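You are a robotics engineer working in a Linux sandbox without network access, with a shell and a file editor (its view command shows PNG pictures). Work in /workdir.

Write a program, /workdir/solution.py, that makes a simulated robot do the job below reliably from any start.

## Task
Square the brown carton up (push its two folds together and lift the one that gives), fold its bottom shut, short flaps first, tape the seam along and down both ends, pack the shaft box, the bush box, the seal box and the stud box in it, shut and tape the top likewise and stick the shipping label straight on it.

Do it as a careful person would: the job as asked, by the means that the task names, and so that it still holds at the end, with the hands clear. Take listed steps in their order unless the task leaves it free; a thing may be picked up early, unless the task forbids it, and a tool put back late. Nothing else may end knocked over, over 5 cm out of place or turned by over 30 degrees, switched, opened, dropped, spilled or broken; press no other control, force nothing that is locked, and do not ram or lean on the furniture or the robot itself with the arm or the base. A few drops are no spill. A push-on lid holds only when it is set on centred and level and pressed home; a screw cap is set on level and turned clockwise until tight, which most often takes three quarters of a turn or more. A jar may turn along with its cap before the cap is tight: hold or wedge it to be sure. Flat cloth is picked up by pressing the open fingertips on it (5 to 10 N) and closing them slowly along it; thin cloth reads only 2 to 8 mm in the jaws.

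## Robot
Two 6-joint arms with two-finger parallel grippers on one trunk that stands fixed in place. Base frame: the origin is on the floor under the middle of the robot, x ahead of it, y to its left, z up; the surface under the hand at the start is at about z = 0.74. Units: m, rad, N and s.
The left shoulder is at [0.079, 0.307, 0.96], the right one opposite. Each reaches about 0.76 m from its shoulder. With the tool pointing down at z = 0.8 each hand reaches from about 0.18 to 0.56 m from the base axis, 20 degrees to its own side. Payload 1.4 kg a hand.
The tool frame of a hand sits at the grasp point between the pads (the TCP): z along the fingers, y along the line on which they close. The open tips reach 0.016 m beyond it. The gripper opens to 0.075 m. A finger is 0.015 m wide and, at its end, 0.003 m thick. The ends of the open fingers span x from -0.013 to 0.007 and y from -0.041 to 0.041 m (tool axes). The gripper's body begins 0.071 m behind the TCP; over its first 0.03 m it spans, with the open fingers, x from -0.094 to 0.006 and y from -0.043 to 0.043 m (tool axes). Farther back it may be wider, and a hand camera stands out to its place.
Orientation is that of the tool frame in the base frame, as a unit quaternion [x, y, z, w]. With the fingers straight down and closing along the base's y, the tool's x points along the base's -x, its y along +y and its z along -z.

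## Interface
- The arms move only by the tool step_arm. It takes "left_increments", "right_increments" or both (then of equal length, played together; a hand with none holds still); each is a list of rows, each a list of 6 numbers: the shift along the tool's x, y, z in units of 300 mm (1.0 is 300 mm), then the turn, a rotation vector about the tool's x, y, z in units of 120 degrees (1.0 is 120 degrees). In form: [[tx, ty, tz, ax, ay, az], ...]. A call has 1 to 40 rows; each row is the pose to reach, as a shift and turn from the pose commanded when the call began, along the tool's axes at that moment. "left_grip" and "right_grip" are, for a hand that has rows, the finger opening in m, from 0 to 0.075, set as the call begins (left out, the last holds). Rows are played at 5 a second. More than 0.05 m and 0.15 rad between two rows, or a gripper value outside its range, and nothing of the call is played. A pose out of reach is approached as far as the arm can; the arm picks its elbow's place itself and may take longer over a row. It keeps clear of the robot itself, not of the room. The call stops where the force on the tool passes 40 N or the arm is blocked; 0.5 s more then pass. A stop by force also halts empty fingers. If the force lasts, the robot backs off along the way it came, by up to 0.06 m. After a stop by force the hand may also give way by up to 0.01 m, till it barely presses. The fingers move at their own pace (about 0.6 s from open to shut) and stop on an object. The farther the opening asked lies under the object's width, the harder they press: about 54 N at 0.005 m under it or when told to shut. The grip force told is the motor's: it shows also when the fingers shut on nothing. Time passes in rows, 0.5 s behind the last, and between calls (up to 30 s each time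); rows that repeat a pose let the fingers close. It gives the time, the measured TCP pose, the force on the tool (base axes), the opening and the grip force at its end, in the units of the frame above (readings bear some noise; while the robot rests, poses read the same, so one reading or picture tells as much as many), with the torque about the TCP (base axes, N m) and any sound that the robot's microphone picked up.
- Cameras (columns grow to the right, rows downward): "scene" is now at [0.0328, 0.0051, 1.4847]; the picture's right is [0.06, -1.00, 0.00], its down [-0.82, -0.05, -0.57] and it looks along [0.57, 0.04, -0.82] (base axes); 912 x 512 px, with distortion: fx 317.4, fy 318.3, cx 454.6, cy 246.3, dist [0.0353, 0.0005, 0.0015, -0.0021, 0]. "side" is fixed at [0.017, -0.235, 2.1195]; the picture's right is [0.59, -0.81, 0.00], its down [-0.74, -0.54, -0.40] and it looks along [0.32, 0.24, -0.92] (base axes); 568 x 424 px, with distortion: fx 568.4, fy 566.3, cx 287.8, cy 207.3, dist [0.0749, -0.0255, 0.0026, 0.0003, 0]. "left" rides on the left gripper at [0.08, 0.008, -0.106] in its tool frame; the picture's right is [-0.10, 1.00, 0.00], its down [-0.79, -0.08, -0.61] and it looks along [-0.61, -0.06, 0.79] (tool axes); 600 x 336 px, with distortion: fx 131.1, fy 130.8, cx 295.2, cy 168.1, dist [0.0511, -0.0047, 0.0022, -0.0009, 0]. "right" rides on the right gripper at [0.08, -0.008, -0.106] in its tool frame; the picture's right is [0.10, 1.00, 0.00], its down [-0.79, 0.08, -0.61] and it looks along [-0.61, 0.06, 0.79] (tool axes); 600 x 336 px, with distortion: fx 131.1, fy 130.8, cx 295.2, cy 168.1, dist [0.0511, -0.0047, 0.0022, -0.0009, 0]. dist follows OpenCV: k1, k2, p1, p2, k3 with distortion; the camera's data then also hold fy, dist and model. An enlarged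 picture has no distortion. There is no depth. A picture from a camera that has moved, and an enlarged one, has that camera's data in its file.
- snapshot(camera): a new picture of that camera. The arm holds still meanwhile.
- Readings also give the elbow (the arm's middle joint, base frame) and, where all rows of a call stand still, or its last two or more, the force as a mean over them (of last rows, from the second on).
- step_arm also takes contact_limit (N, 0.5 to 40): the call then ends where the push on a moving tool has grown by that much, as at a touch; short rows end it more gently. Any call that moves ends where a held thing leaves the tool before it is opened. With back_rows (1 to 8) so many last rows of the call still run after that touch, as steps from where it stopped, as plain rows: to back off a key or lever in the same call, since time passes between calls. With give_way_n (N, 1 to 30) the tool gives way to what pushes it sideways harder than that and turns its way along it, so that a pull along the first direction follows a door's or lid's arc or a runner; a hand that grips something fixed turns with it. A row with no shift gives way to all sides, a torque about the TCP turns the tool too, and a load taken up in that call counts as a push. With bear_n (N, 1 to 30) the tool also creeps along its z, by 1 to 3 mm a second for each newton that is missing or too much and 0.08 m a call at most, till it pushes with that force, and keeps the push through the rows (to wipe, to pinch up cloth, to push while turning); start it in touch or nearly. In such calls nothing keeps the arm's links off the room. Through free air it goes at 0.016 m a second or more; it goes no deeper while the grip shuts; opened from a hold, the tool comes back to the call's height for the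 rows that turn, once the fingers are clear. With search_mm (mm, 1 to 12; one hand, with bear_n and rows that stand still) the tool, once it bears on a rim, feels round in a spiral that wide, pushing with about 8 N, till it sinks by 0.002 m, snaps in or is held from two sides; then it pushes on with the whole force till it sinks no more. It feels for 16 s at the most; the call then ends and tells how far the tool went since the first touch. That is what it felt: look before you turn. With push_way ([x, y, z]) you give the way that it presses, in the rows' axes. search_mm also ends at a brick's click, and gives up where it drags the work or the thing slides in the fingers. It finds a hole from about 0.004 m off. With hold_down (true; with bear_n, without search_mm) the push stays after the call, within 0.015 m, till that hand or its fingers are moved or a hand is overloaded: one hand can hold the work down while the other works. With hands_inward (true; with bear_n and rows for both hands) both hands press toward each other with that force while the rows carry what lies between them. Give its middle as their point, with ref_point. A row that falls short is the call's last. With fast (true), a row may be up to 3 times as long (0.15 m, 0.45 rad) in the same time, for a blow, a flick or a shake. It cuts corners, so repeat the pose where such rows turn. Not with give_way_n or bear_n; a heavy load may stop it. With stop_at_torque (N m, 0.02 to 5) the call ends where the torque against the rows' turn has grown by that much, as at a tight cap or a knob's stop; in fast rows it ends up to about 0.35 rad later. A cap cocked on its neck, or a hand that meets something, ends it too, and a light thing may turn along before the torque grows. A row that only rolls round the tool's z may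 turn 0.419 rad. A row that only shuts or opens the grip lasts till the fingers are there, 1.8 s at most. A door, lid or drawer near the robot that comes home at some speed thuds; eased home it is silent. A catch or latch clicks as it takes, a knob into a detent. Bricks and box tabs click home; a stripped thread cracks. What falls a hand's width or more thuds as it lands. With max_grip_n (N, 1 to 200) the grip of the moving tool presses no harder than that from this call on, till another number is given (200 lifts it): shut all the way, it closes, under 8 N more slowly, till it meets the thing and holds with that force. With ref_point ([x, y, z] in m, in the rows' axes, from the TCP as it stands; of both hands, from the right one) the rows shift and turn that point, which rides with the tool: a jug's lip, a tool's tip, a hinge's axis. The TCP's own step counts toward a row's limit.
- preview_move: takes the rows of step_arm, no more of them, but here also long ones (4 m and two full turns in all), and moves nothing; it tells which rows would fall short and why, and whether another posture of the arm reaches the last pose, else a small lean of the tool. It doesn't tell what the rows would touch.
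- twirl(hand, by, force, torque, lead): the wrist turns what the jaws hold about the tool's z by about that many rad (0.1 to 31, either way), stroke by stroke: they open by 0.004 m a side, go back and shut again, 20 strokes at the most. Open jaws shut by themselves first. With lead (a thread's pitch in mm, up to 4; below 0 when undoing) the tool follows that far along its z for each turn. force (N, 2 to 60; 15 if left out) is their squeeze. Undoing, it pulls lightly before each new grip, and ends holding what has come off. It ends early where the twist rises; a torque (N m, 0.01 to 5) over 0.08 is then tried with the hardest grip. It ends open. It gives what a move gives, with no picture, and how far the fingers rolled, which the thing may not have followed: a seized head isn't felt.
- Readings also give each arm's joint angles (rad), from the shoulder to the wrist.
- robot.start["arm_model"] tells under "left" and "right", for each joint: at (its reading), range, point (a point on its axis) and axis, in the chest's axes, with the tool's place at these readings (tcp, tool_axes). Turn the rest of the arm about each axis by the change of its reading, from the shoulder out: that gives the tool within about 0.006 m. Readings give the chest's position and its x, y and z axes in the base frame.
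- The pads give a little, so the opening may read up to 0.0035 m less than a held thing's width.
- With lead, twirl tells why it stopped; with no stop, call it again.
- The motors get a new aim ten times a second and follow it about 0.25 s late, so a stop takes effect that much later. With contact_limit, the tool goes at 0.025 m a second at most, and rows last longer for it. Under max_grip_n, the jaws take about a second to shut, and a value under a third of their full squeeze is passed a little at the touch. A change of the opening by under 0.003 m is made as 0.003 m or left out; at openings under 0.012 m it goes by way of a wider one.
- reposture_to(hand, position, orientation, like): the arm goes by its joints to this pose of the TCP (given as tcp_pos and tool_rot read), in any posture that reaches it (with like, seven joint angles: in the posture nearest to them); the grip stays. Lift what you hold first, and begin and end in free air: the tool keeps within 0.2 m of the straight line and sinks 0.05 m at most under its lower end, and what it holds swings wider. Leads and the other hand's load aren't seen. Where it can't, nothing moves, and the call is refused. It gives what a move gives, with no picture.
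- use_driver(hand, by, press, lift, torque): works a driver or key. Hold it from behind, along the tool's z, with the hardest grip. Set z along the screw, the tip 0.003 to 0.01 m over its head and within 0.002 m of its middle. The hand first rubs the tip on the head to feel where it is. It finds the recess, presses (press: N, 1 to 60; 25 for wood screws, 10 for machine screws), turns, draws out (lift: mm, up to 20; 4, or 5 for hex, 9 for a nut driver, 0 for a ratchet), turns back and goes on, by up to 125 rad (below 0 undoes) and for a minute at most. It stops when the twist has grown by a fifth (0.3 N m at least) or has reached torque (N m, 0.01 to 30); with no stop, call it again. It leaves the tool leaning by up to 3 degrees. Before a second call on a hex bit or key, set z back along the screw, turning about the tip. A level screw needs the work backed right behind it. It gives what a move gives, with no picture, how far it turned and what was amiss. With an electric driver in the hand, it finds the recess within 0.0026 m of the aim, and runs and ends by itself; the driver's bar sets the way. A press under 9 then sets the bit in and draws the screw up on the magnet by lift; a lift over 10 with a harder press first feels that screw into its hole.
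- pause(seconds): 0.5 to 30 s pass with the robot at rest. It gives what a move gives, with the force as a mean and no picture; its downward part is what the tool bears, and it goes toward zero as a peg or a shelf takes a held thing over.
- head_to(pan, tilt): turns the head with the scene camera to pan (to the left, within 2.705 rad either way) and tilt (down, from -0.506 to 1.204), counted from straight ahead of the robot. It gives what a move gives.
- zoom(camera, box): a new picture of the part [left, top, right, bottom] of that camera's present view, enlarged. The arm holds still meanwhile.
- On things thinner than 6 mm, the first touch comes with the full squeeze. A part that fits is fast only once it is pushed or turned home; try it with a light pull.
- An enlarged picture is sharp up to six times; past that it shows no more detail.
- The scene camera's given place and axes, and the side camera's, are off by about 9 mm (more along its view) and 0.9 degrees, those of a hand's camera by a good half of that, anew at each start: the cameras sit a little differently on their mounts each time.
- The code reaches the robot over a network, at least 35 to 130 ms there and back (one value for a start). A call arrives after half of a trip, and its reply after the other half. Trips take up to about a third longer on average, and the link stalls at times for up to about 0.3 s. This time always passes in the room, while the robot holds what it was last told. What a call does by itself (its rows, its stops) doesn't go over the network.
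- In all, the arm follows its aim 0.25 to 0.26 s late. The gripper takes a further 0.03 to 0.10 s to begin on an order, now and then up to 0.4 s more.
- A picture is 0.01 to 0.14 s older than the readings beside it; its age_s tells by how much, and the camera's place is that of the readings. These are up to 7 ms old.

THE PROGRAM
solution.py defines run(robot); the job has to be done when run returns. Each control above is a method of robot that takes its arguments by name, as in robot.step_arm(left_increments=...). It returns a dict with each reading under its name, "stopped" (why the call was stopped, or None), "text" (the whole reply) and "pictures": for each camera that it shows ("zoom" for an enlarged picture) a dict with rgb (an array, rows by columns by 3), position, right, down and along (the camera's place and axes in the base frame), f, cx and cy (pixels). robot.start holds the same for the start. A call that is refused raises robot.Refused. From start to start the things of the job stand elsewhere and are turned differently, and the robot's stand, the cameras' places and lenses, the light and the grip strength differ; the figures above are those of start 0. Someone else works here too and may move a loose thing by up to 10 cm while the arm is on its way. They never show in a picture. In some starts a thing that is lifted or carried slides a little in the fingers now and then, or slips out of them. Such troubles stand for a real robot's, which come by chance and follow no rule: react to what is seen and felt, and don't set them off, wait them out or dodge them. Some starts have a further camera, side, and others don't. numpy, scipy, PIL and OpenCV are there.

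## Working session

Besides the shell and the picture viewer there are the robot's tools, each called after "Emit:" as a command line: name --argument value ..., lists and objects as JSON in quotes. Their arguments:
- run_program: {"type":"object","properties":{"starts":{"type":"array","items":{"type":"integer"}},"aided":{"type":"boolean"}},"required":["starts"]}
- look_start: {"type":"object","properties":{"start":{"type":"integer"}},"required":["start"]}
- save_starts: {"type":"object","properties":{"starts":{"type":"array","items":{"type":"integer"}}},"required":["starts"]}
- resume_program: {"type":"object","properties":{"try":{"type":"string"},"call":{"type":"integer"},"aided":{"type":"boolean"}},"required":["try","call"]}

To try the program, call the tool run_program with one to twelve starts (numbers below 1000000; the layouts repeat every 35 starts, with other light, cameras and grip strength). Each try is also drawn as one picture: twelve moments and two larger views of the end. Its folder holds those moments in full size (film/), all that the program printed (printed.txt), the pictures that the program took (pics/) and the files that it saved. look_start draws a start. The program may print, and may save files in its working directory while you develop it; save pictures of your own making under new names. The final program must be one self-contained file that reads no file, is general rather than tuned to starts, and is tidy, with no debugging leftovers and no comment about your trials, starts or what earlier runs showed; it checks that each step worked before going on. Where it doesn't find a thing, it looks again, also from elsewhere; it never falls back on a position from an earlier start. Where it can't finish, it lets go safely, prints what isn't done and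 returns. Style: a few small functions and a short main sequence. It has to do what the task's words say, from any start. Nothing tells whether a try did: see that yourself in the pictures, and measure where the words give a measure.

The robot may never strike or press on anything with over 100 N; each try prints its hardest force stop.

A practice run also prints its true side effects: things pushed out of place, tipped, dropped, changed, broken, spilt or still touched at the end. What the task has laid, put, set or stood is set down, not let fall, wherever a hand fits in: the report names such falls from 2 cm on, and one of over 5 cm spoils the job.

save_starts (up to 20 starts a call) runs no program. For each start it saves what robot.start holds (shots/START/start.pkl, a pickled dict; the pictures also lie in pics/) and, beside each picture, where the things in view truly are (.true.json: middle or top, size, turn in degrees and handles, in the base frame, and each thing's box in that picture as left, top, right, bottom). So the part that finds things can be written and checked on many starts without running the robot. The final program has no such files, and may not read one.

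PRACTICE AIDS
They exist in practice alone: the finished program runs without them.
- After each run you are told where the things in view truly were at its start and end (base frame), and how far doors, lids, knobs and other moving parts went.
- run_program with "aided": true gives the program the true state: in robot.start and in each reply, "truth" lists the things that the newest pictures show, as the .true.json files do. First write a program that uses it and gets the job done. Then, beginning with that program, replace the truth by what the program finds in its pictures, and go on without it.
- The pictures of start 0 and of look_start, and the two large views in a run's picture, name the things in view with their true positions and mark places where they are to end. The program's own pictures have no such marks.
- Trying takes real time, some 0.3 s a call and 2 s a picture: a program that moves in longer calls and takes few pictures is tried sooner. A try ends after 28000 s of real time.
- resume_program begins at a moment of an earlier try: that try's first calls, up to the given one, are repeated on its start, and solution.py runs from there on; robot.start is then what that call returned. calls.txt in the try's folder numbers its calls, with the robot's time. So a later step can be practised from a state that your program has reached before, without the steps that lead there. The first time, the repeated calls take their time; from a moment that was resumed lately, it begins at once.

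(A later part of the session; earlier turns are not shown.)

```bash
cd /workdir && cat src/d_see.py | head -c 29500
```

```text
# ---------------------------------------------------------------- seeing

# Colours by brightness (against the wood), red over green and green over blue (against grey), all as logarithms.
COLOURS = {
    'grey': lambda bright, red, yellow: np.hypot(red - 0.03, yellow - 0.03) < 0.19,
    'white': lambda bright, red, yellow: (np.hypot(red - 0.03, yellow - 0.03) < 0.19) & (bright > 0.15),
    'black': lambda bright, red, yellow: (bright < -0.75) & (yellow < 0.45) & (red < 0.35),
    'brown': lambda bright, red, yellow: (abs(red - 0.26) < 0.15) & (abs(yellow - 0.43) < 0.22),
    'orange': lambda bright, red, yellow: (red > 0.32) & (yellow > 1.5 * red + 0.03),
    'red': lambda bright, red, yellow: red > yellow + 0.25,
    'blue': lambda bright, red, yellow: yellow < -0.2,
    'green': lambda bright, red, yellow: (red < -0.15) & (yellow > 0.24),
    'yellow': lambda bright, red, yellow: (red < 0.32) & (yellow > 0.75)}
PLATE = np.array([0.156, 0.409, 0.89])   # the front left corner of the plate that carries the arms


class View:
    """A picture with its camera; grey is how a grey thing looks in it."""

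    def __init__(self, picture, error=np.eye(4), grey=(0, 0, 0)):
        self.eye = pose(picture['position'], np.column_stack([picture[k] for k in ('right', 'down', 'along')])) @ error
        self.focus = np.array([picture['f'], picture.get('fy', picture['f'])])
        self.middle = np.array([picture['cx'], picture['cy']])
        self.lens = np.array(picture.get('dist', np.zeros(5)), float)
        light = np.log(cv2.GaussianBlur(np.float32(picture['rgb']), (0, 0), 1.1) + 2)
        self.tones = np.dstack([light.mean(2), -np.diff(light)]) - np.float32(grey)
        self.size = np.array(light.shape[1::-1])
        brown = self.shows('brown')
        self.tones[..., 0] -= np.percentile(self.tones[brown, 0], 65) if brown.sum() > 500 else np.median(self.tones[..., 0])
        self.hidden = np.zeros_like(brown)

    def shows(self, colour):
        return COLOURS[colour](*np.moveaxis(self.tones, -1, 0))

    def pinkness(self):
        """Above zero on card, below it on wood."""
        return 1.5 * self.tones[..., 1] - self.tones[..., 2] + 0.08

    def pixels(self, points):
        d = (np.asarray(points, float) - self.eye[:3, 3]) @ self.eye[:3, :3]
        x, y = (np.clip(d[..., k] / np.maximum(d[..., 2], 0.02), -3, 3) for k in (0, 1))
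        k1, k2, p1, p2, k3 = self.lens
        r = x * x + y * y
        s = 1 + r * (k1 + r * (k2 + r * k3))
        bent = np.stack([x * s + 2 * p1 * x * y + p2 * (r + 2 * x * x), y * s + p1 * (r + 2 * y * y) + 2 * p2 * x * y], -1)
        return self.middle + self.focus * bent

    def sample(self, image, pixels):
        uv = np.float32(pixels).reshape(-1, pixels.shape[-2], 2)
        values = cv2.remap(np.float32(image), uv, None, cv2.INTER_LINEAR, borderMode=cv2.BORDER_REPLICATE)
        return values.reshape(pixels.shape[:-1] + image.shape[2:])

    def contains(self, pixels):
        return ((pixels > 0) & (pixels < self.size - 1)).all(-1)

    def plan(self, mask, z, step=0.004):
        """A mask of the picture laid on a level plane, and where each of its cells lies."""
        points = np.stack(np.meshgrid(np.arange(0.1, 1.05, step), np.arange(-0.85, 0.85, step), z, indexing='ij'), -1)[:, :, 0]
        pixels = self.pixels(points)
        return (self.sample(mask, pixels) > 0.5) & self.contains(pixels), points

    def cover(self, faces, shrink=1):
        """The pixels that these four-sided faces fill, in a picture that many times smaller."""
        mask = np.zeros(-(-self.size[::-1] // shrink), np.uint8)
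        for corners in np.int32(np.round(16 * self.pixels(faces) / shrink)):
            cv2.fillConvexPoly(mask, corners, 1, shift=4)
        return mask.view(bool)

    def shade(self, balls):
        """The pixels that these balls fill."""
        mask = np.zeros(self.size[::-1], np.uint8)
        depths = (balls[:, :3] - self.eye[:3, 3]) @ self.eye[:3, 2]
        for centre, radius in zip(self.pixels(balls[:, :3]), self.focus[0] * (balls[:, 3] + 0.018) / np.maximum(depths, 0.05)):
            cv2.circle(mask, tuple(map(int, centre)), int(radius), 1, -1)
        return mask.view(bool)


def look(rig, point=None, radius=None):
    """A new head picture, enlarged round the point if one is given."""
    if point is None:
        rig.wide = rig.call('snapshot', camera='scene')['pictures']['scene']
        return head_view(rig, rig.wide)
    wide = View(rig.wide, rig.mount)
    half = min(wide.size[1] / 2, wide.focus[1] * radius / np.linalg.norm(point - wide.eye[:3, 3])) * wide.size / wide.size[1]
    middle = np.clip(wide.pixels(point), half, wide.size - half)
    box = [int(round(v)) for v in (*(middle - half), *(middle + half))]
    return head_view(rig, rig.call('zoom', camera='scene', box=box)['pictures']['zoom'])


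def head_view(rig, picture):
    """A picture of the head camera, with what the robot and its loads hide in it."""
    view = View(picture, rig.mount, rig.grey)
    view.hidden = view.cover(face(PLATE * [1, -1, 1] + 0.004 * X, -0.15 * X, 2 * PLATE[1] * Y)[None])
    for hand in HANDS:
        balls = arm_balls(hand, joints(hand, rig.at(hand)), rig.riding(hand))[0]
        dull = view.shows('grey') | view.shows('black')
        view.hidden |= dull & (view.shade(np.vstack([balls[:10], np.r_[shoulder(hand), 0.07]])) | view.shade(balls[10:]) & ~view.shows('white'))
        if len(rig.load[hand]):
            view.hidden |= view.shade(balls[-len(rig.load[hand]):]) & ~view.shows('brown')
    view.hidden = ndimage.binary_dilation(view.hidden, iterations=2)
    return view


def hand_view(rig, hand):
    """A new picture of a hand's camera, whose colour cast is told by the wood and the card in it."""
    picture = rig.call('snapshot', camera=hand)['pictures'][hand]
    view = View(picture)
    view = View(picture, grey=(np.median(view.tones[view.shows('brown')], 0) - [0, 0.27, 0.48]) * [0, 1, 1] if view.shows('brown').any() else 0 * Z)
    view.hidden = (view.shows('grey') | view.shows('black')) & ~view.shows('white')
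    return view


def patches(mask, least=1):
    """The connected parts of a mask, the largest first."""
    labels, _ = ndimage.label(mask)
    sizes = np.bincount(labels.ravel())
    return [labels == i for i in np.argsort(-sizes) if i and sizes[i] >= least]


# ---------------------------------------------------------------- fitting shapes to pictures

def face(corner, a, b):
    return np.add(corner, [0 * a, a, a + b, b])


def cuboid(low, high):
    a, b, c = np.diag(np.subtract(high, low))
    return np.array([face(low + c, a, b), face(low, a, c), face(low, b, c), face(low + b, a, c), face(low + a, b, c)])


def disc(centre, radius):
    rim = np.array([centre + radius * turn(Z, a) @ X for a in range(0, 361, 30)])
    return np.array([[centre, *rim[k:k + 3]] for k in range(0, 12, 2)])


def placed(shape, values):
    """The faces of a shape; the values are its x, y and yaw, and then those that bend it."""
    return put(flat(*values[:3]), shape(*values[3:]))


def climb(score, values, steps, rounds=4):
    """The values with the highest score near these, and that score."""
    values = np.array(values, float)
    top = score(values)
    moves = [sign * move for move in np.diag(steps) if move.any() for sign in (1, -1)]
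    for scale in 0.5 ** np.arange(rounds):
        for _ in range(10):
            before = top
            for move in moves:
                trial = score(values + scale * move)
                if trial > top:
                    top, values = trial, values + scale * move
            if top == before:
                break
    return top, values


def fit_outline(view, signs, shape, starts, steps):
    """Lays a shape over the pixels that speak for it (signs above 0) and off those that speak against it."""
    small = cv2.blur(signs, (2, 2))[::2, ::2]

    def score(values):
        return small[view.cover(placed(shape, values), 2)].sum()

    starts = sorted(starts, key=score, reverse=True)[:6]
    rough = max((climb(score, values, steps, 3) for values in starts), key=lambda pair: pair[0])[1]
    return climb(score, rough, np.divide(steps, 4), 3)[1]


def agreement(view, signs, faces):
    """How well the picture bears out these faces (1 at best), and the share of them that it shows."""
    inside = view.cover(faces)
    rim = ndimage.binary_dilation(inside, iterations=12) & ~ndimage.binary_dilation(inside, iterations=3)
    known = abs(signs[inside]).sum() + 1
    spilt = np.maximum(signs[rim], 0).sum() / (abs(signs[rim]).sum() + 1)
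    shown = view.contains(view.pixels(faces)).mean() * (1 - view.hidden[inside].sum() / (inside.sum() + 1))
    return signs[inside].sum() / known - spilt, shown


def edge_pieces(faces, count=6):
    """The sides of the faces, each cut into pieces, as pairs of points."""
    shares = (np.arange(count)[:, None] + [0.1, 0.9]) / count
    return (faces[:, :, None, None] + shares[..., None] * (np.roll(faces, -1, 1) - faces)[:, :, None, None]).reshape(-1, 2, 3)


def in_sight(view, pieces, faces):
    """Which pieces of edge neither the faces nor the arms hide."""
    eye, points = view.eye[:3, 3], pieces.reshape(-1, 3)
    frames = np.stack([faces[:, 1] - faces[:, 0], faces[:, 3] - faces[:, 0]], -1)
    inverses = np.linalg.inv(np.concatenate([frames, unit_rows(np.cross(frames[..., 0], frames[..., 1]))[..., None]], -1))
    start = np.einsum('fij,fj->fi', inverses, eye - faces[:, 0])[:, None]
    way = np.einsum('fij,nj->fni', inverses, points - eye)
    share = -start[..., 2] / (way[..., 2] + 1e-12)
    met = (start + share[..., None] * way)[..., :2]
    behind = ((share < 0.997) & (abs(met - 0.5) < 0.5).all(-1)).any(0).reshape(-1, 2).any(1)
    pixels = view.pixels(pieces)
    covered = view.sample(cv2.dilate(np.uint8(view.hidden), np.ones((13, 13))), pixels).any(1)
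    return ~behind & ~covered & view.contains(pixels).all(1)


def unit_rows(vectors):
    return vectors / (np.linalg.norm(vectors, axis=-1, keepdims=True) + 1e-12)


def contrasts(view, pixels, reach):
    """For pieces of edge: their normals, and how sharp an edge lies at each whole pixel within reach beside them."""
    normals = unit_rows((pixels[:, 1] - pixels[:, 0]) @ [[0, 1], [-1, 0]])
    along = np.linspace(pixels[:, 0], pixels[:, 1], 12, axis=1)
    across = np.arange(-reach - 1, reach + 2)[:, None, None] * normals[:, None, None]
    profiles = view.sample(view.tones, along[:, None] + across).mean(2) * [1, 2, 2]
    return normals, np.linalg.norm(profiles[:, 2:] - profiles[:, :-2], axis=-1)


def edge_marks(view, faces, weights=1):
    """The weighted lengths of the pieces of edge that should show of these faces, and how sharp each of them is."""
    pieces = edge_pieces(faces)
    weights = in_sight(view, pieces, faces) * weights
    pixels = view.pixels(pieces[weights > 0])
    sharp = contrasts(view, pixels, 2)[1].max(1) if len(pixels) else np.zeros(0)
    return weights[weights > 0] * np.linalg.norm(pixels[:, 1] - pixels[:, 0], axis=1), sharp


def sharpness(view, faces, weights=1):
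    lengths, sharp = edge_marks(view, faces, weights)
    return lengths @ (sharp / (sharp + 0.2) - 0.3)


def fit_edges(view, shape, values, spread, reach=22):
    """Moves a shape, by about this spread, so that most of its edges come to lie on sharp ones in the picture."""
    faces = placed(shape, values)
    seen = in_sight(view, edge_pieces(faces), faces)
    if seen.sum() < 6:
        return values
    pixels = view.pixels(edge_pieces(faces)[seen])
    normals, sharp = contrasts(view, pixels, reach)
    marks = sharp / (sharp + 0.12) * np.linalg.norm(pixels[:, 1] - pixels[:, 0], axis=1)[:, None] / 40
    slopes = np.array([((view.pixels(edge_pieces(placed(shape, values + move))[seen]) - pixels).mean(1) * normals).sum(1) for move in np.diag(spread)])
    chance, kept = np.random.default_rng(0), np.zeros((1, len(values)))
    for width in np.geomspace(1.2, 0.04, 12):
        guesses = chance.choice(kept, 600) + chance.normal(0, width, (600, len(values))) * (chance.random((600, len(values))) < 0.6)
        offsets = np.clip(np.int32(guesses @ slopes + reach + 0.5), 0, 2 * reach)
        scores = ndimage.gaussian_filter1d(marks, 0.8 + 1.5 * width, axis=1)[np.arange(len(marks)), offsets].sum(1)
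        kept = guesses[np.argsort(0.25 * (guesses ** 2).sum(1) - scores)[:20]]
    return values + kept.mean(0) * spread


Sighting = namedtuple('Sighting', 'quality place bends')
FAIR = 0.52   # the least quality at which a fit is believed


class Looks:
    """What a thing looks like: its shape, which may bend in these ways, and the signs that a picture gives of it."""

    def __init__(self, shape, signs, radius, bends=((),), steps=(), refine=None, good=0.72, period=180):
        self.shape, self.signs, self.radius, self.bends, self.refine = shape, signs, radius, bends, refine
        self.steps, self.good, self.period = np.r_[0.07 * radius, 0.07 * radius, 8, steps], good, period
        self.middle = shape(*bends[0]).mean((0, 1))

    def match(self, view, place, share=0.75, yaws=(0,)):
        """The best fit near this place; it counts for nothing unless the picture shows that share of the thing."""
        view.eye[2, 3] += TABLE - place[2, 3]
        signs = np.float32(self.signs(view))
        turned = [place @ pose(self.middle, turn(Z, yaw)) @ pose(-self.middle) for yaw in yaws]
        values = fit_outline(view, signs, self.shape, [np.r_[T[:2, 3], yaw_of(T), bend] for T in turned for bend in self.bends], self.steps)
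        if self.refine:
            values = self.refine(view, signs, self.shape, values)
        quality, shown = agreement(view, signs, placed(self.shape, values))
        if self.refine:
            lengths, sharp = edge_marks(view, placed(self.shape, values))
            quality = 0.3 * quality + 0.7 * lengths @ (sharp > 0.07) / (lengths.sum() + 1)
        log('   match', values, round(quality, 2), round(shown, 2), keep_match(self, view, values, quality, shown))
        return Sighting(quality * (shown > share), flat(*values[:3], place[2, 3]), values[3:])

    def check(self, rig, place, *options):
        return self.match(look(rig, put(place, self.middle), self.radius), place, *options)

    def likely_places(self, view, z):
        """The places at this height that look most like the thing, the best first."""
        mask, points = view.plan(self.signs(view) > 0.5, z + self.middle[2])
        faces = self.shape(*self.bends[0]) - self.middle
        half, scores = int(np.linalg.norm(faces[..., :2], axis=-1).max() / 0.004) + 5, 0
        for yaw in range(0, self.period, 15):
            inside = np.zeros((2 * half + 1,) * 2, np.uint8)
            for corners in put(flat(0, 0, yaw), faces)[..., 1::-1]:
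                cv2.fillConvexPoly(inside, np.int32(np.round(half + corners / 0.004)), 1)
            kernel = 2.0 * inside - cv2.dilate(inside, np.ones((7, 7)))
            scores = np.maximum(scores, cv2.filter2D(np.float32(mask), -1, kernel, borderType=cv2.BORDER_CONSTANT))
        least = max(6, 0.1 * scores.max())
        while scores.max() > least:
            point = points[np.unravel_index(scores.argmax(), scores.shape)]
            scores[np.linalg.norm(points - point, axis=-1) < 0.6 * self.radius] = 0
            yield point

    def sightings(self, rig, name, guess, z):
        """Looks where the thing should be, then again with the arms aside, then all over the table, then with the head turned."""
        if guess is not None:
            yield self.check(rig, guess)
            for hand in sorted(HANDS, key=lambda hand: gap(rig.at(hand), guess)[0]):
                if rig.retire(hand):
                    yield self.check(rig, guess)
        others = [b for other in ('gun', 'leaflet') if other != name for b in rig.blocks.get(other, ())]
        about = pose(R=np.eye(3) if guess is None else guess[:3, :3]) @ pose(-self.middle)
        for pan in (0, 0.3, -0.3):
            view = turn_head(rig, pan)
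            for height in sorted({z, z if guess is None else guess[2, 3]}, reverse=True):
                points = [p for p in self.likely_places(view, height) if clearance(np.r_[p, 0][None, None], others)[0] > 0.01]
                for point in points[:3]:
                    yield self.check(rig, moved(about, point), 0.5, range(10 - self.period // 2, self.period // 2, 20))

    def search(self, rig, name, guess=None, z=TABLE):
        """The thing's place and how it is bent; the more looks it takes, the less good the best of them need be."""
        found = Sighting(0, None, ())
        for count, sighting in enumerate(self.sightings(rig, name, guess, z)):
            found = max(found, sighting, key=lambda fit: fit.quality)
            if found.quality > max(FAIR, self.good - 0.05 * count):
                break
        if rig.head[0]:
            turn_head(rig, 0)
        if found.quality < FAIR:
            raise Trouble(f'the {name} is not to be seen as it should be')
        return found.place, found.bends


def turn_head(rig, pan, tilt=1.05):
    if rig.head != (pan, tilt):
        rig.head = pan, tilt
        rig.call('head_to', pan=pan, tilt=tilt)
    return look(rig)


# ---------------------------------------------------------------- finding the things

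def signs_of(colour, against):
    """Pixels of the colour, and what they enclose, speak for a thing."""
    def signs(view):
        own = ndimage.binary_fill_holes(ndimage.binary_closing(view.shows(colour), iterations=2))
        return np.where(own, 1.0, -1.0 * np.any([view.shows(other) for other in against], 0)) * ~view.hidden

    return signs


def card_signs(view):
    return np.where(view.shows('brown'), np.clip(view.pinkness() / 0.025, -1, 1), -1.0 * view.shows('grey')) * ~view.hidden * (view.tones[..., 0] > -1.6)


def gun_shape():
    """Its red hub and handle."""
    return np.vstack([disc(np.array([0.037, 0.009, 0.053]), 0.038), cuboid(np.array([-0.15, -0.028, 0.016]), [-0.021, -0.007, 0.041])])


def label_shape():
    return face([-0.057, -0.038, 0], 0.114 * X, 0.076 * Y)[None]


def tube_shape(near):
    """The carton on its long wall; its near end reaches so far."""
    def faces(shear):
        corner, depth, length = np.array([-near, -LENGTH, 0.003]), (near + DEPTH + FLAP) * X, 2 * LENGTH * Y
        side = 2 * WIDTH * turn(X, -shear) @ -Y + 0.004 * Z
        return np.array([face(corner, depth, length), face(corner + side, depth, length), face(corner, depth, side), face(corner + length, depth, side)])

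    return faces


def skewed(degrees):
    return np.eye(3) + np.radians(degrees) * np.outer(X, Y)


def upright_shape(end):
    """The standing carton: its four flaps, then its four walls."""
    def faces(skew, *angles):
        flaps, walls = [], []
        for way, angle in zip((Y, -Y, X, -X), angles):
            along, inward = np.cross(Z, way), np.sin(np.radians(angle)) * -way + np.cos(np.radians(angle)) * Z
            half, foot = along * [WIDTH, LENGTH, 0], way * [WIDTH, LENGTH, 0]
            hinge = foot + (CREASE[end] - 0.0035 * abs(way[1])) * Z + 0.002 * np.cross(along, inward)
            flaps.append(face(hinge - half + 0.002 * along, 2 * half - 0.004 * along, FLAP * inward))
            walls.append(face(foot + 0.0015 * (way - along) - half, 2 * half + 0.003 * along, CREASE[end] * Z))
        return np.array(flaps + walls) @ skewed(skew)

    return faces


def shut_shape(end):
    return lambda skew: cuboid(np.array([-WIDTH - 0.0015, -LENGTH - 0.0015, 0]), [WIDTH + 0.0015, LENGTH + 0.0015, CREASE[end] + 0.002]) @ skewed(skew)


def refine_walls(view, signs, shape, values, bends=(3,)):
    """Fits the edges from several beginnings, since shadows and the leaflet can lead the outline astray."""
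    spread, given = np.r_[0.007, 0.007, 2.5, bends], values[3:]
    for _ in range(2):
        starts = [np.r_[values[:3] + move, given] for move in np.vstack([np.zeros(3), np.diag([0.016, 0.016, 7]), -np.diag([0.016, 0.016, 7])])]
        values = max((fit_edges(view, shape, start, spread) for start in starts), key=lambda fit: sharpness(view, placed(shape, fit)))
    return values


def refine_tube(view, signs, shape, values):
    """Tries other shears that leave the upper wall in place, since the outline tells little of the shear."""
    def sheared(shear):
        shift = 2 * WIDTH * (np.cos(np.radians(shear)) - np.cos(np.radians(values[3]))) * turn(Z, values[2]) @ Y
        return fit_edges(view, shape, np.r_[values[:3] + shift, shear], spread)

    spread = np.array([0.006, 0.006, 2, 3.5])
    fits = map(sheared, {max(2, round(values[3]) + more) for more in range(-21, 29, 7)})
    return fit_edges(view, shape, max(fits, key=lambda fit: sharpness(view, placed(shape, fit)) - 100 * (fit[3] < -2)), spread)


def refine_upright(view, signs, shape, values):
    """Finds each flap's angle by where its edges show, the free one above all, and fits all edges."""
    def score(k, angle):
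        faces = placed(shape, np.r_[values[:4 + k], angle, values[5 + k:]])
        weights = np.kron(np.eye(8)[k], np.repeat([0, 0.3, 1, 0.3], 6))
        return sharpness(view, faces, weights) + 0.12 * small[view.cover(faces, 2)].sum() - 0.05 * abs(angle - values[4 + k])

    small = cv2.blur(signs, (2, 2))[::2, ::2]
    values = refine_walls(view, signs, shape, values, (3, 0.1, 0.1, 4, 4))
    for _ in range(2):
        for k in (3, 2, 0, 1):
            values[4 + k] = max(np.arange(-12, 93 if k > 1 else 120, 3), key=lambda angle: score(k, angle))
        values = fit_edges(view, shape, values, np.array([0.005, 0.005, 2, 3, 4, 4, 4, 4]))
    return values


BOX_COLOURS = dict(zip(BOXES, ('blue', 'green', 'yellow', 'red')))
LOOKS = {name: Looks(lambda name=name: cuboid(*np.array(SHAPES[name][0])), signs_of(colour, ('brown', 'orange', *BOX_COLOURS.values())), 0.13)
         for name, colour in BOX_COLOURS.items()}
LOOKS.update({
    'gun': Looks(gun_shape, signs_of('red', ('brown', 'orange', 'grey')), 0.18, period=360),
    'label': Looks(label_shape, signs_of('white', ('brown', 'orange', 'black')), 0.125),
    'tube': Looks(tube_shape(DEPTH + FLAP), card_signs, 0.27, [(2,), (25,), (55,), (90,)], [6], refine_tube, 0.66),
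    'tipped': Looks(tube_shape(DEPTH + 0.004), card_signs, 0.25, [(90,)], [0], refine_walls)})
for end in CREASE:
    LOOKS[end + ' open'] = Looks(upright_shape(end), card_signs, 0.25, [(0, 0, 0, 0, 0)], [0] * 5, partial(refine_walls, bends=(3,) * 5), 0.62)
    LOOKS[end + ' folded'] = LOOKS[end + ' ajar'] = Looks(
        upright_shape(end), card_signs, 0.25, [(0, 60, 60, 0, 0), (0, 95, 95, 0, 0), (0, 90, 90, 0, 27), (0, 90, 90, 53, 53)], [0] * 5, refine_upright, 0.62)
    LOOKS[end + ' shut'] = Looks(shut_shape(end), card_signs, 0.25, [(0,)], [0], refine_walls)


def plate_edges(view):
    """Pieces of the plate's edge that the retired arms leave in sight, and how sharp an edge, and the first one outward, is beside them."""
    front, side, z = PLATE
    corners = np.array([[-0.07, -side, z], [front, -side, z], [front, side, z], [-0.07, side, z]])
    pieces = edge_pieces(corners[None], 24)[:72]
    pieces = pieces[view.contains(view.pixels(pieces) + [0, 6]).all(1) & (abs(pieces[:, :, 0] - 0.06) > 0.066).all(1)]
    normals, sharp = contrasts(view, view.pixels(pieces), 32)
    sharp = np.minimum(sharp, 0.25)
    return pieces.mean(1), normals, sharp, sharp - np.pad(np.maximum.accumulate(sharp, 1), ((0, 0), (4, 0)))[:, :-4]


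def calibrate(rig, views):
    """Finds how the head camera sits on its mount, from the edges of the robot's own plate."""
    def mount(u):
        return pose(u[:3] * [0.006, 0.006, 0.011], Rotation.from_rotvec(0.009 * u[3:]).as_matrix())

    def offsets(u):
        return np.concatenate([((view.pixels(put(view.eye @ np.linalg.inv(mount(u)) @ np.linalg.inv(view.eye), points)) - view.pixels(points)) * normals).sum(1)
                               for view, (points, normals, _, _) in zip(views, edges)])

    edges = [plate_edges(view) for view in views]
    sharp, first = (np.vstack([edge[k] for edge in edges]) for k in (2, 3))
    slopes, places, u = np.array([offsets(step) for step in np.eye(6)]), np.arange(-32, 33), np.zeros(6)
    for blur in (3, 2, 1.3, 1):
        guesses = u + np.random.default_rng(0).normal(0, 0.15 * blur ** 2, (8000, 6))
        marks = ndimage.gaussian_filter1d(np.clip(first, 0, 0.08), blur, axis=1)
        u = guesses[(marks[np.arange(len(marks)), np.clip(np.int32(np.round(guesses @ slopes)) + 32, 0, 64)].sum(1) - 0.01 * (guesses ** 2).sum(1)).argmax()]
    for reach in (3, 2):
        window = sharp * (abs(places - offsets(u)[:, None]) <= reach)
        peak = window ** 2 * (window > 0.6 * window.max(1, keepdims=True))
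        found, weights = peak @ places / (peak.sum(1) + 1e-9), np.clip(window.max(1) / 0.05 - 0.3, 0, 1)
        u = least_squares(lambda v: np.r_[2 * np.arctan(1.5 * weights * (offsets(v) - found)), v], u).x
    log('mount', u, np.sort(abs(offsets(u) - found))[::8], keep_plate(edges, found, weights))
    rig.mount = mount(u)


def balance(rig):
    """Finds the head camera's colour cast from the grey plate and the flat carton, which is the pinkest of what is brown."""
    view = View(rig.wide)
    rig.grey = np.median(view.tones[view.cover(face([0.05, -0.15, PLATE[2]], 0.07 * X, 0.3 * Y)[None])], 0) * [0, 1, 1]
    view = View(rig.wide, grey=rig.grey)
    rig.grey[2] -= np.percentile(cv2.blur(view.pinkness(), (5, 5))[cv2.erode(np.uint8(view.shows('brown')), np.ones((7, 7))) > 0], 92) - 0.028


def find_table(rig, view):
    """The table's edges and the leaflet that stands on it."""
    wood, points = view.plan(view.shows('brown'), TABLE)
    top = points[patches(ndimage.binary_opening(wood, iterations=2))[0]]
    edge = np.percentile(top[:, 0], 0.3) + 0.012
    right, left = np.percentile(top[top[:, 0] < edge + 0.4, 1], [0.2, 99.8])
    rig.table = block(pose(), [edge, right, -2], [edge + 0.7, left, 0])
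    rig.blocks['table'] = [block(pose(), [edge - 0.02, right, 0.6], [1.2, left, TABLE])]
    pale = view.plan(view.shows('white') & ~view.hidden, TABLE)[0] & (points[..., 0] > edge + 0.35)
    pale = ndimage.binary_fill_holes(ndimage.binary_closing(pale, iterations=3))
    for sheet in patches(ndimage.binary_opening(pale, np.ones((3, 40))), 1000)[:1]:
        foot = np.percentile(points[sheet, 0], 1)
        low, high = np.percentile(points[sheet & (points[..., 0] < foot + 0.06), 1], [1, 99])
        rig.blocks['leaflet'] = [block(pose([foot - 0.005, 0, TABLE], turn(Y, 12)), [0, low - 0.01, 0], [0.12, high + 0.01, 0.29])]
        log('leaflet', round(foot, 3), round(low, 3), round(high, 3))
    log('table', round(edge, 3), round(right, 3), round(left, 3))


def find(rig, name):
    """Where the gun or a box lies."""
    return note(rig, name, LOOKS[name].search(rig, name, rig.places.get(name))[0])


def has_moved(rig, hand, name):
    """Whether the camera of the hand that is about to take a thing misses it at a place where it had not missed it before."""
    place, before = rig.places[name], rig.missed.get(name)
    found = LOOKS[name].match(hand_view(rig, hand), place, 0.1)
    if found.quality > 0.4 and gap(found.place, place)[0] < 0.028 or before is not None and gap(before, place)[0] < 0.012:
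        return False
    rig.missed[name] = place
    return True


def find_label(rig):
    """Where the label lies on its feeder; its free end is the one toward the robot."""
    F = rig.places['label'] = LOOKS['label'].search(rig, 'label', rig.places.get('label'), TABLE + 0.075)[0]
    note(rig, 'feeder', moved(F, 0.026 * F[:3, 0] - 0.075 * Z))
    return F


def label_waits(rig):
    """Whether the label is still on its feeder."""
    try:
        return gap(LOOKS['label'].search(rig, 'label', rig.places['label'], TABLE + 0.075)[0], rig.places['label'])[0] < 0.13
    except Trouble:
        return False


def find_tube(rig):
    """Where the carton lies on its long wall, and how far it is opened."""
    C, (shear,) = LOOKS['tube'].search(rig, 'carton', rig.places.get('carton'))
    return note_tube(rig, C, shear)


def find_carton(rig, shape=None):
    """Where the squared carton is, which must be in this shape or else in its last; how its flaps stand is kept too."""
    C, bends = LOOKS[shape or rig.shape].search(rig, 'carton', rig.places['carton'])
    rig.flaps = dict(zip(('left', 'right', 'far', 'near'), bends[1:]))
    return note(rig, 'carton', C, shape or rig.shape)


def find_held_carton(rig, shape):
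    """Where the carton is while a hand holds it; if too little of it shows, where it was last seen."""
    found = LOOKS[shape].check(rig, rig.places['carton'], 0.3)
    return note(rig, 'carton', found.place if found.quality > 0.65 else rig.places['carton'], shape)


def find_roller(rig, guess, least):
    """Two ways across the line of sight to the middle of the gun's roller, and a point on that line; None if its black end is hidden."""
    R, view = (rig.at('right') @ np.linalg.inv(TAPING_GRASP))[:3, :3], look(rig, guess, 0.11)
    end = view.cover(put(pose(guess, R), np.vstack([disc(up * Z, 0.012) for up in (0.0245, 0.027)])))
    ring = ndimage.binary_dilation(end, iterations=9) & ~ndimage.binary_dilation(end, iterations=3)
    box = ndimage.find_objects(np.uint8(ring))[0]

    def share(mask, where):
        return cv2.matchTemplate(np.float32(mask), np.float32(where[box] / where.sum()), cv2.TM_CCORR)

    black = view.shows('black')
    scores = (share(black, end) - share(blac
```

```bash
cd /workdir && cat src/d_see.py | tail -c +29501; cat dev/aid.py; cat dev/cases.py; cat dev/vl.py; cat dev/tr.sh
```

```text
k, ring)) * (share(view.shows('brown') | view.shows('orange'), ring) > 0.3)
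    shifts = np.stack(np.meshgrid(np.arange(scores.shape[1]) - box[1].start, np.arange(scores.shape[0]) - box[0].start), -1)
    shifts = shifts / view.focus * ((guess - view.eye[:3, 3]) @ view.eye[:3, 2])
    scores = cv2.GaussianBlur(scores, (0, 0), 1.5) * (np.linalg.norm(shifts, axis=-1) < 0.038)
    point = guess + view.eye[:3, :2] @ shifts[np.unravel_index(scores.argmax(), scores.shape)]
    log('   roller', scores.max().round(2), ((point - guess) * 1000).round())
    return (axes(point - view.eye[:3, 3], Z).T[:2], point) if scores.max() > least else None


def taped_share(view, C, start, stop):
    """The share of a line on the carton along which tape is seen."""
    pixels = view.pixels(put(C, np.linspace(start, stop, 40)[None]))
    return (view.sample(view.shows('orange'), pixels) > 0.5).sum() / ((view.sample(view.hidden, pixels) < 0.5).sum() + 0.1)


def is_taped(rig, end):
    """Whether tape is seen all along the seam and well down the end that faces the camera."""
    C, top = find_carton(rig, end + ' shut'), CREASE[end] + 0.003
    view = look(rig, put(C, top * Z), 0.17)
    shares = taped_share(view, C, [0, -0.112, top], [0, 0.112, top]), taped_share(view, C, [0, LENGTH + 0.002, top - 0.012], [0, LENGTH + 0.002, top - 0.037])
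    log('taped shares', shares)
    return shares[0] > 0.9 and shares[1] > 0.7


def has_turned(rig, before, after):
    """Whether the carton looks more like its new shape than its old one; once it is taped, the tape's place tells."""
    C = rig.places['carton']
    view = look(rig, put(C, 0.09 * Z), 0.27)
    old = LOOKS[before].match(view, C, 0.3)
    if before == 'tube':
        return LOOKS[after].match(view, C, 0.3).quality > old.quality
    seam = np.array([-DEPTH - 0.005, 0, WIDTH] if before == 'tipped' else [0, 0, CREASE['bottom'] + 0.003])
    log('   old seam', taped_share(view, old.place, seam - 0.1 * Y, seam + 0.1 * Y))
    return taped_share(view, old.place, seam - 0.1 * Y, seam + 0.1 * Y) < 0.5


def is_packed(rig, C, name):
    """Whether the left hand's camera, or else the head's, sees the box inside the carton."""
    def sees(view):
        inner = view.cover(put(C, face([-0.075, -0.11, BOXES[name][2]], 0.15 * X, 0.22 * Y))[None])
        inner &= view.cover(put(C, face([-WIDTH, -LENGTH, CREASE['top'] + FLAP], 2 * WIDTH * X, 2 * LENGTH * Y))[None])
        return (inner & view.shows(BOX_COLOURS[name])).sum() > 25

    return sees(hand_view(rig, 'left')) or sees(look(rig, put(C, 0.05 * Z), 0.2))


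def find_laid_label(rig, P):
    """Where the label lies on the carton, about at the place P; None if it is not seen there."""
    found = LOOKS['label'].check(rig, P, 0.4)
    return found.place if found.quality > 0.4 else None


def survey(rig):
    """Takes the arms aside and finds everything."""
    rig.blocks['table'] = [block(pose(), [0.15, -1, 0.6], [1.2, 1, TABLE + 0.08])]
    rig.retire()
    turn_head(rig, 0, 1.2)
    steep = rig.wide
    turn_head(rig, 0)
    balance(rig)
    calibrate(rig, [head_view(rig, steep), head_view(rig, rig.wide)])
    find_table(rig, head_view(rig, rig.wide))
    find_tube(rig)
    find_label(rig)
    for name in ('gun', *BOXES):
        find(rig, name)
    rig.places['gun home'] = rig.places['gun']


# ---- aided perception
def truth(rig, snap=True, at=None, radius=0.2):
    seen = rig.__dict__.setdefault('seen', {})
    t = {x['name'].replace('brown carton ', ''): x for x in rig.now.get('truth', [])}
    if any('wall' in k for k in t):
        for k in [k for k in seen if 'wall' in k]: del seen[k]
    seen.update(t)
    return seen
_plain = Rig.call
def _keeping(self, name, **k):
    truth(self); r = _plain(self, name, **k); truth(self); return r
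Rig.call = _keeping
def true_tube(t):
    est = []
    for k in ('left wall', 'right wall', 'back wall'):
        if k not in t: continue
        x = t[k]; c = np.array(x['centre']); a = unit(x['axis']); d = c - x['pivot']; d = unit(d - (d @ a) * a)
        if k == 'back wall': s = 180 - x['now']; l = d; w = turn(a, s - 180) @ l; c = c - 0.087 * w
        else: s = x['now']; w = d if k == 'right wall' else -d; l = turn(a, 180 - s) @ w; c = c + 0.122 * l * (1 if k == 'right wall' else -1)
        est.append(np.r_[c, a, l, w, s])
    if not est: return None
    e = np.mean(est, 0); return dict(c=e[:3], a=unit(e[3:6]), l=unit(e[6:9]), w=unit(e[9:12]), s=e[12])
def true_pose(x): return flat(*x['centre'][:2], x['yaw'], x['foot_top_z'][0])
def flaps(t): return ' '.join(f"{''.join(w[0] for w in k.split())}={x['now']:.0f}" for k, x in sorted(t.items()) if 'now' in x and abs(x['now']) > 2)
def true_flaps(rig, C, end):
    out = {}
    for k, x in rig.seen.items():
        if k.endswith(end + ' flap'):
            p = put(np.linalg.inv(C), x['pivot'])
            if p[2] > 0.05 and np.linalg.norm(p[:2]) < 0.14: out[('left' if p[1] > 0 else 'right') if k[0] in 'lr' else ('far' if p[0] > 0 else 'near')] = x['now']
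    return out
def true_carton(rig, lying=False):
    f = true_tube(rig.seen); C = flat(*f['c'][:2], np.degrees(np.arctan2(-f['l'][0], f['l'][1])))
    return (C @ pose([0, 0.087 * np.cos(np.radians(f['s'])), 0]) if lying else C), f
def true_shear(rig):
    f = true_tube(truth(rig)); return round(f['s'], 1) if f else -1
def off(A, B, period=180): return np.round(np.r_[1000 * (A - B)[:3, 3], wrap(yaw_of(A) - yaw_of(B), period)], 1)
def bad(e, mm, deg): return np.linalg.norm(e[:3]) > mm or abs(e[3]) > deg
def show(T): return f'({T[0, 3]:.3f} {T[1, 3]:.3f} {yaw_of(T):.0f})'
_find, _tube, _carton, _held, _label, _laid, _moved, _packed, _taped, _roller, _turned = find, find_tube, find_carton, find_held_carton, find_label, find_laid_label, has_moved, is_packed, is_taped, find_roller, has_turned
def guarded(f):
    def g(*a):
        try: f(*a)
        except Exception as e: log('  aid error', repr(e))
    return g
def watch(real, report):
    def f(rig, *a):
        r = real(rig, *a); guarded(report)(rig, r, *a); return r
    return f
def r_find(rig, T, name):
    x = rig.seen.get('red tape gun' if name == 'gun' else name); e = off(T, true_pose(x), 360 if name == 'gun' else 180); log(name, show(true_pose(x)), x['tilt'], 'off', e)
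    if bad(e, 18, 12): log('  VISION BAD', name, rig.n)
def r_tube(rig, r):
    C, f = true_carton(rig, True); e = off(r[0], C); log('tube', show(C), round(f['s'], 1), 'off', e, round(r[1] - f['s'], 1))
    if bad(e, 18, 6) or abs(r[1] - f['s']) > 10 or abs(f['a'][2]) > 0.3: log('  VISION BAD tube', rig.n)
def r_carton(rig, T, shape=None):
    shape = rig.shape; C, f = true_carton(rig); e = off(T, C); end = shape.split()[0]; a = true_flaps(rig, C, end)
    log('carton', shape, show(C), round(f['c'][2], 3), round(f['s']), 'off', e, {k: round(v) for k, v in a.items()}, [round(v) for v in rig.flaps.values()])
    if abs(f['s'] - 90) > 16 or (abs(f['a'][2]) > 0.95) != (shape != 'tipped'): log('  WRONG STATE', rig.n)
    if bad(e, 16, 6): log('  VISION BAD', shape, rig.n)
    elif end in CREASE and 'shut' not in shape:
        for k, v in a.items():
            if abs(v - rig.flaps[k]) > 16 and not (k in HANDS and max(a.get('far', 0), a.get('near', 0)) > 30 and min(v, rig.flaps[k]) > 76): log('  VISION BAD flap', k, rig.n)
def r_held(rig, T, shape):
    C = true_carton(rig)[0]; e = off(T, C); log('held', show(C), 'off', e)
    if bad(e, 16, 6): log('  VISION BAD held', rig.n)
def true_label(rig, z): x = rig.seen['shipping label']; return flat(*x['centre'][:2], x['yaw'] + 90, z), x
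def r_label(rig, T):
    F = true_label(rig, 0.815)[0]; e = off(T, F, 360); log('label', show(F), 'off', e)
    if bad(e, 15, 10): log('  VISION BAD label', rig.n)
def r_laid(rig, T, P):
    F, x = true_label(rig, P[2, 3]); e = None if T is None else off(T, F); log('laid', show(F), x['tilt'], x['foot_top_z'], 'off', e, 'true from aim', off(F, P))
    if T is None or bad(e, 15, 8): log('  VISION BAD laid', rig.n)
def r_moved(rig, r, hand, name):
    x = rig.seen.get('red tape gun' if name == 'gun' else name); d = x and round(1000 * gap(true_pose(x), rig.places[name])[0]); log('has_moved', name, r, d)
    if x and not r and d > 22: log('  VISION BAD moved', rig.n)
def r_packed(rig, r, C, name):
    keep_case(rig, 'packed ' + name, rig.left_picture, C); case(rig, 'packed', put(C, 0.05 * Z), 0.2); K = true_carton(rig)[0]
    log('  in', *(f"{n[:4]} {np.round(1000 * put(np.linalg.inv(K), rig.seen[n]['centre']))} {round(wrap(rig.seen[n]['yaw'] - yaw_of(K), 180))} {rig.seen[n]['tilt']}" for n in list(BOXES)[:list(BOXES).index(name) + 1]))
    p = put(np.linalg.inv(K), rig.seen[name]['centre']); true = abs(p[0]) < WIDTH and abs(p[1]) < LENGTH; log('is_packed', name, r, true, 'carton moved', off(K, C))
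    if r != true: log('  VISION BAD packed', rig.n)
def r_taped(rig, r, end): keep_case(rig, 'taped', rig.picture, rig.places['carton']); log('is_taped', r, true_flaps(rig, rig.places['carton'], end))
def r_turned(rig, r, before, after): f = true_carton(rig)[1]; log('has_turned', r, f['a'], round(f['s']))
find, find_tube, find_carton, find_held_carton, find_label, find_laid_label, has_moved, is_packed, is_taped, has_turned = (watch(*p) for p in (
    (_find, r_find), (_tube, r_tube), (_carton, r_carton), (_held, r_held), (_label, r_label), (_laid, r_laid), (_moved, r_moved), (_packed, r_packed), (_taped, r_taped), (_turned, r_turned)))
def true_gun(rig):
    G = rig.at('right') @ np.linalg.inv(TAPING_GRASP)
    x = truth(rig).get('red tape gun')
    if not x: return None
    c = put(G, [0, 0, 0.029]); h = put(G, [-0.0935, -0.0168, 0.029])
    R = Rotation.align_vectors([np.subtract(x['handles'][0], x['centre']), G[:3, 2]], [h - c, G[:3, 2]], weights=[100, 0.001])[0].as_matrix()
    return np.array(x['centre']) + R @ (put(G, ROLLER) - c), put(G, ROLLER)
def find_roller(rig, guess, least):
    r = _roller(rig, guess, least); keep_case(rig, 'roller', rig.picture, guess); g = true_gun(rig)
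    if g and r: log('   roller off', np.round(1000 * r[0] @ (r[1] - g[0])))
    return r
def turn_report(rig, stage):
    f = true_tube(truth(rig)); C, p, a = stage
    return f and (put(np.linalg.inv(C), f['c']), round(f['s']), 'axis', C[:3, :3].T @ f['a'], [put(np.linalg.inv(C), tip_of(rig.at(h))) - p for h in HANDS])
def roller_report(rig, C, end):
    g = true_gun(rig); t = truth(rig, False); f = true_tube(t)
    if g is None: return ''
    mm = lambda p: ((put(np.linalg.inv(C), p) - (CREASE[end] + 0.0035) * Z) * 1000).round().astype(int).tolist()
    return f"true {mm(g[0])} read {mm(g[1])} box {mm(f['c'])[:2] if f else ''}"
def case(rig, name, point, radius):
    look(rig, np.asarray(point, float), radius)
    keep_case(rig, name, rig.picture)

import inspect
SNAP = {'bend', 'bend_short_flaps', 'hold_label', 'roll', 'hold_down', 'lower_box', 'take_label', 'press_label', 'turn_over', 'leave'}
_traced = Rig.call
def _trace(self, name, **k):
    r = _traced(self, name, **k)
    if name not in ('step_arm', 'pause'): return r
    who = [f.function for f in inspect.stack(0)[1:12] if f.function not in ('call', 'play', 'move', '<lambda>', '<genexpr>', 'run', '<module>')]
    t = {x['name'].replace('brown carton ', ''): x for x in r.get('truth', [])}; f = true_tube(t) or true_tube(self.seen)
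    C = flat(*f['c'][:2], np.degrees(np.arctan2(-f['l'][0], f['l'][1]))) if f else pose()
    mm = lambda p: np.round(np.asarray(p) * 1000).astype(int).tolist()
    hands = ' '.join(f"{h[0].upper()}{mm(put(np.linalg.inv(C), tip_of(self.at(h))))}F{np.round(C[:3, :3].T @ self.force(h)).astype(int).tolist()}o{1000 * self.opening(h):.0f}" for h in HANDS if h + '_increments' in k or name == 'pause')
    things = ' '.join(f"{n[:4]}{mm(t[n]['centre'])}/{t[n]['yaw']:.0f}/{t[n]['tilt']}" for n in (*BOXES, 'shipping label', 'red tape gun') if n in t and np.linalg.norm(np.subtract(t[n]['centre'], self.__dict__.setdefault('was', {}).get(n, 0))) > 0.0015 and not self.was.update({n: t[n]['centre']}))
    print(self.n, f"{r['time']:.0f}", '<'.join(who[:3]), f"C{mm(f['c']) if f else ''}/{yaw_of(C):.0f}/{np.degrees(np.arccos(min(1, abs(f['a'][2])))) if f else 0:.0f}", flaps({a: b for a, b in t.items() if a[:2] != 'le' or 'flap' in a if a[:7] != 'right w'}), hands, things, r.get('heard') or '', (r['stopped'] or '')[:70], file=open('t.txt', 'a'))
    if SNAP & set(who[:3]) and 'travel' not in who and self.n - getattr(self, 'snapped', 0) > 2:
        hand = 'right' if 'roll' in who or {'take_label', 'hold_label'} & set(who) else 'left'
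        point = tip_of(self.at(hand)) if {'slide_box', 'take_label', 'hold_label', 'press_label'} & set(who) else put(C, [0, 0, f['c'][2] - TABLE + 0.05])
        keep = self.now.get('truth'); case(self, 'snap', point, 0.2); self.snapped = self.n
    return r
Rig.call = _trace
import pickle, sys, glob
from PIL import Image
def cases(run):
    out = []
    with open(f'/workdir/runs/{run}/cases.pk', 'rb') as f:
        while True:
            try: out.append(pickle.load(f))
            except EOFError: return out
if __name__ == '__main__':
    files = []
    for a in sys.argv[1:]:
        run, calls = a.split(':')
        for c in cases(run):
            if str(c[1]) in calls.split(',') or c[0] in calls.split(','):
                fn = f'/tmp/c_{run}_{c[1]}.png'; Image.fromarray(c[2]['rgb']).save(fn); files.append(fn)
    print(' '.join(files))
import sys; sys.path.insert(0,'/workdir/dev')
exec(open('/workdir/dev/lib.py').read())
exec('def true_tube' + open('/workdir/dev/aid.py').read().split('def true_tube')[1].split('def need')[0])
from cases import cases
import os, time
class Replay(Rig):
    """gives a stored picture for any look"""
    def __init__(s):
        s.blocks={}; s.places={}; s.holds={}; s.load={h:NOTHING for h in HANDS}; s.mount=np.eye(4); s.grey=np.zeros(3); s.now={}; s.head=(0,1.05); s.missed={}
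    def use(s,c):
        s.c=c; s.hands=c[4]
        for h in HANDS: s.now[h+'_opening']=c[4][h][1]
        s.load['right']=balls_of('gun',np.linalg.inv(TAPING_GRASP)) if 0.018<c[4]['right'][1]<0.026 else NOTHING
    def at(s,h): return s.hands[h][0]
    def call(s,name,**k): return {'pictures':{'scene':s.c[2],'zoom':s.c[2]}}
    def retire(s,*a): raise Trouble('retire')
def draw(view,rgb,faces,col=(255,0,0),seen=True):
    P=edge_pieces(faces); ok=in_sight(view,P,faces) if seen else np.ones(len(P),bool); im=np.ascontiguousarray(rgb).copy()
    for a,b in view.pixels(P[ok]): cv2.line(im,tuple(np.int32(a*16)),tuple(np.int32(b*16)),col,1,cv2.LINE_AA,4)
    return im
def sheet(ims,cols,scale,fn='/workdir/v/a.png'):
    ims=[cv2.resize(i,None,fx=scale,fy=scale,interpolation=cv2.INTER_AREA) for i in ims]; h=max(i.shape[0] for i in ims); w=max(i.shape[1] for i in ims)
    S=np.zeros((h*-(-len(ims)//cols),w*cols,3),np.uint8)
    for k,i in enumerate(ims): S[k//cols*h:k//cols*h+i.shape[0],k%cols*w:k%cols*w+i.shape[1]]=i
    Image.fromarray(S).save(fn)
def text(im,s): return cv2.putText(np.ascontiguousarray(im),s,(5,28),0,0.9,(255,255,0),2)
RUNS=[d.split('/')[3] for d in sorted(glob.glob('/workdir/runs/*/cases.pk')) if int(d.split('/')[3][:3])>=76]
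def keep_match(*a): global LAST; LAST=a; return ''
log=lambda *a: None
def true_pose(x): return flat(*x['centre'][:2], x['yaw'])
def grey_of(pic):
    v=View(pic); L=np.log(cv2.GaussianBlur(np.float32(pic['rgb']),(0,0),1.1)+2); T=np.dstack([0*L[...,0],-np.diff(L)])
    return np.median(T[v.cover(face([0.05,-0.15,0.89],0.08*X,0.3*Y)[None])],0)
def truth_of(c):
    """(looks name, true pose) of a case"""
    n,t=c[0],c[3]
    if n in BOXES: return n,true_pose(t[n])
    if n=='gun': return n,true_pose(t['red tape gun'])
    if n=='feeder': x=t['shipping label']; return 'label',flat(*x['centre'][:2],x['yaw']+90,0.815)
    if n in ('flat','lying','shear','tipped') or n.split()[0] in CREASE:
        f=true_tube(t); C=flat(*f['c'][:2],np.degrees(np.arctan2(-f['l'][0],f['l'][1])))
        if n.split()[0] in CREASE: return n if 'shut' in n else n.split()[0],C
        return 'tipped' if n=='tipped' else 'tube',C@pose([0,0.087*np.cos(np.radians(f['s'])),0])
    return None,None
def keep_plate(*a): global PL; PL=a
def ground_error(pic,A,B):
    """how far points seen through mount A land from where mount B has them"""
    a,b=View(pic,A),View(pic,B); P=np.array([[.45,0,.74],[.45,0,.93],[.6,.45,.77],[.3,.4,.77],[.45,-.3,.77],[.35,-.5,.81]])
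    d=((P-b.eye[:3,3])@b.eye[:3,:3])@a.eye[:3,:3].T; Q=a.eye[:3,3]+d*((P[:,2]-a.eye[2,3])/d[:,2])[:,None]; return (Q-P)[:,:2]*1000
def calibrated(run):
    cs=cases(run); s=int(run[9:]); rig=Replay(); c=[c for c in cs if c[0]=='head 0 1.05'][0]; rig.wide=c[2]; balance(rig)
    rig.use(c)
    rig.views=[head_view(rig,[c for c in cs if c[0]=='head 0 1.2'][0][2]),head_view(rig,c[2])]; calibrate(rig,rig.views); return rig,cs
class Robot0:
    def __init__(s,st): s.start=st
#!/bin/bash
# tr.sh RUN START FROM TO
awk -v a=$3 -v b=$4 '$1>=a && $1<=b' /workdir/runs/$1_start$2/t.txt | sed -E 's/<_run_code//; s/<_run_module_as_main//; s/bend_long_flaps/BL/; s/fold_long_flaps/FL/; s/fold_short_flaps/FS/; s/square_up/SQ/; s/, /,/g; s/insist<//; s/ +$//' | cut -c1-${5:-170}
```

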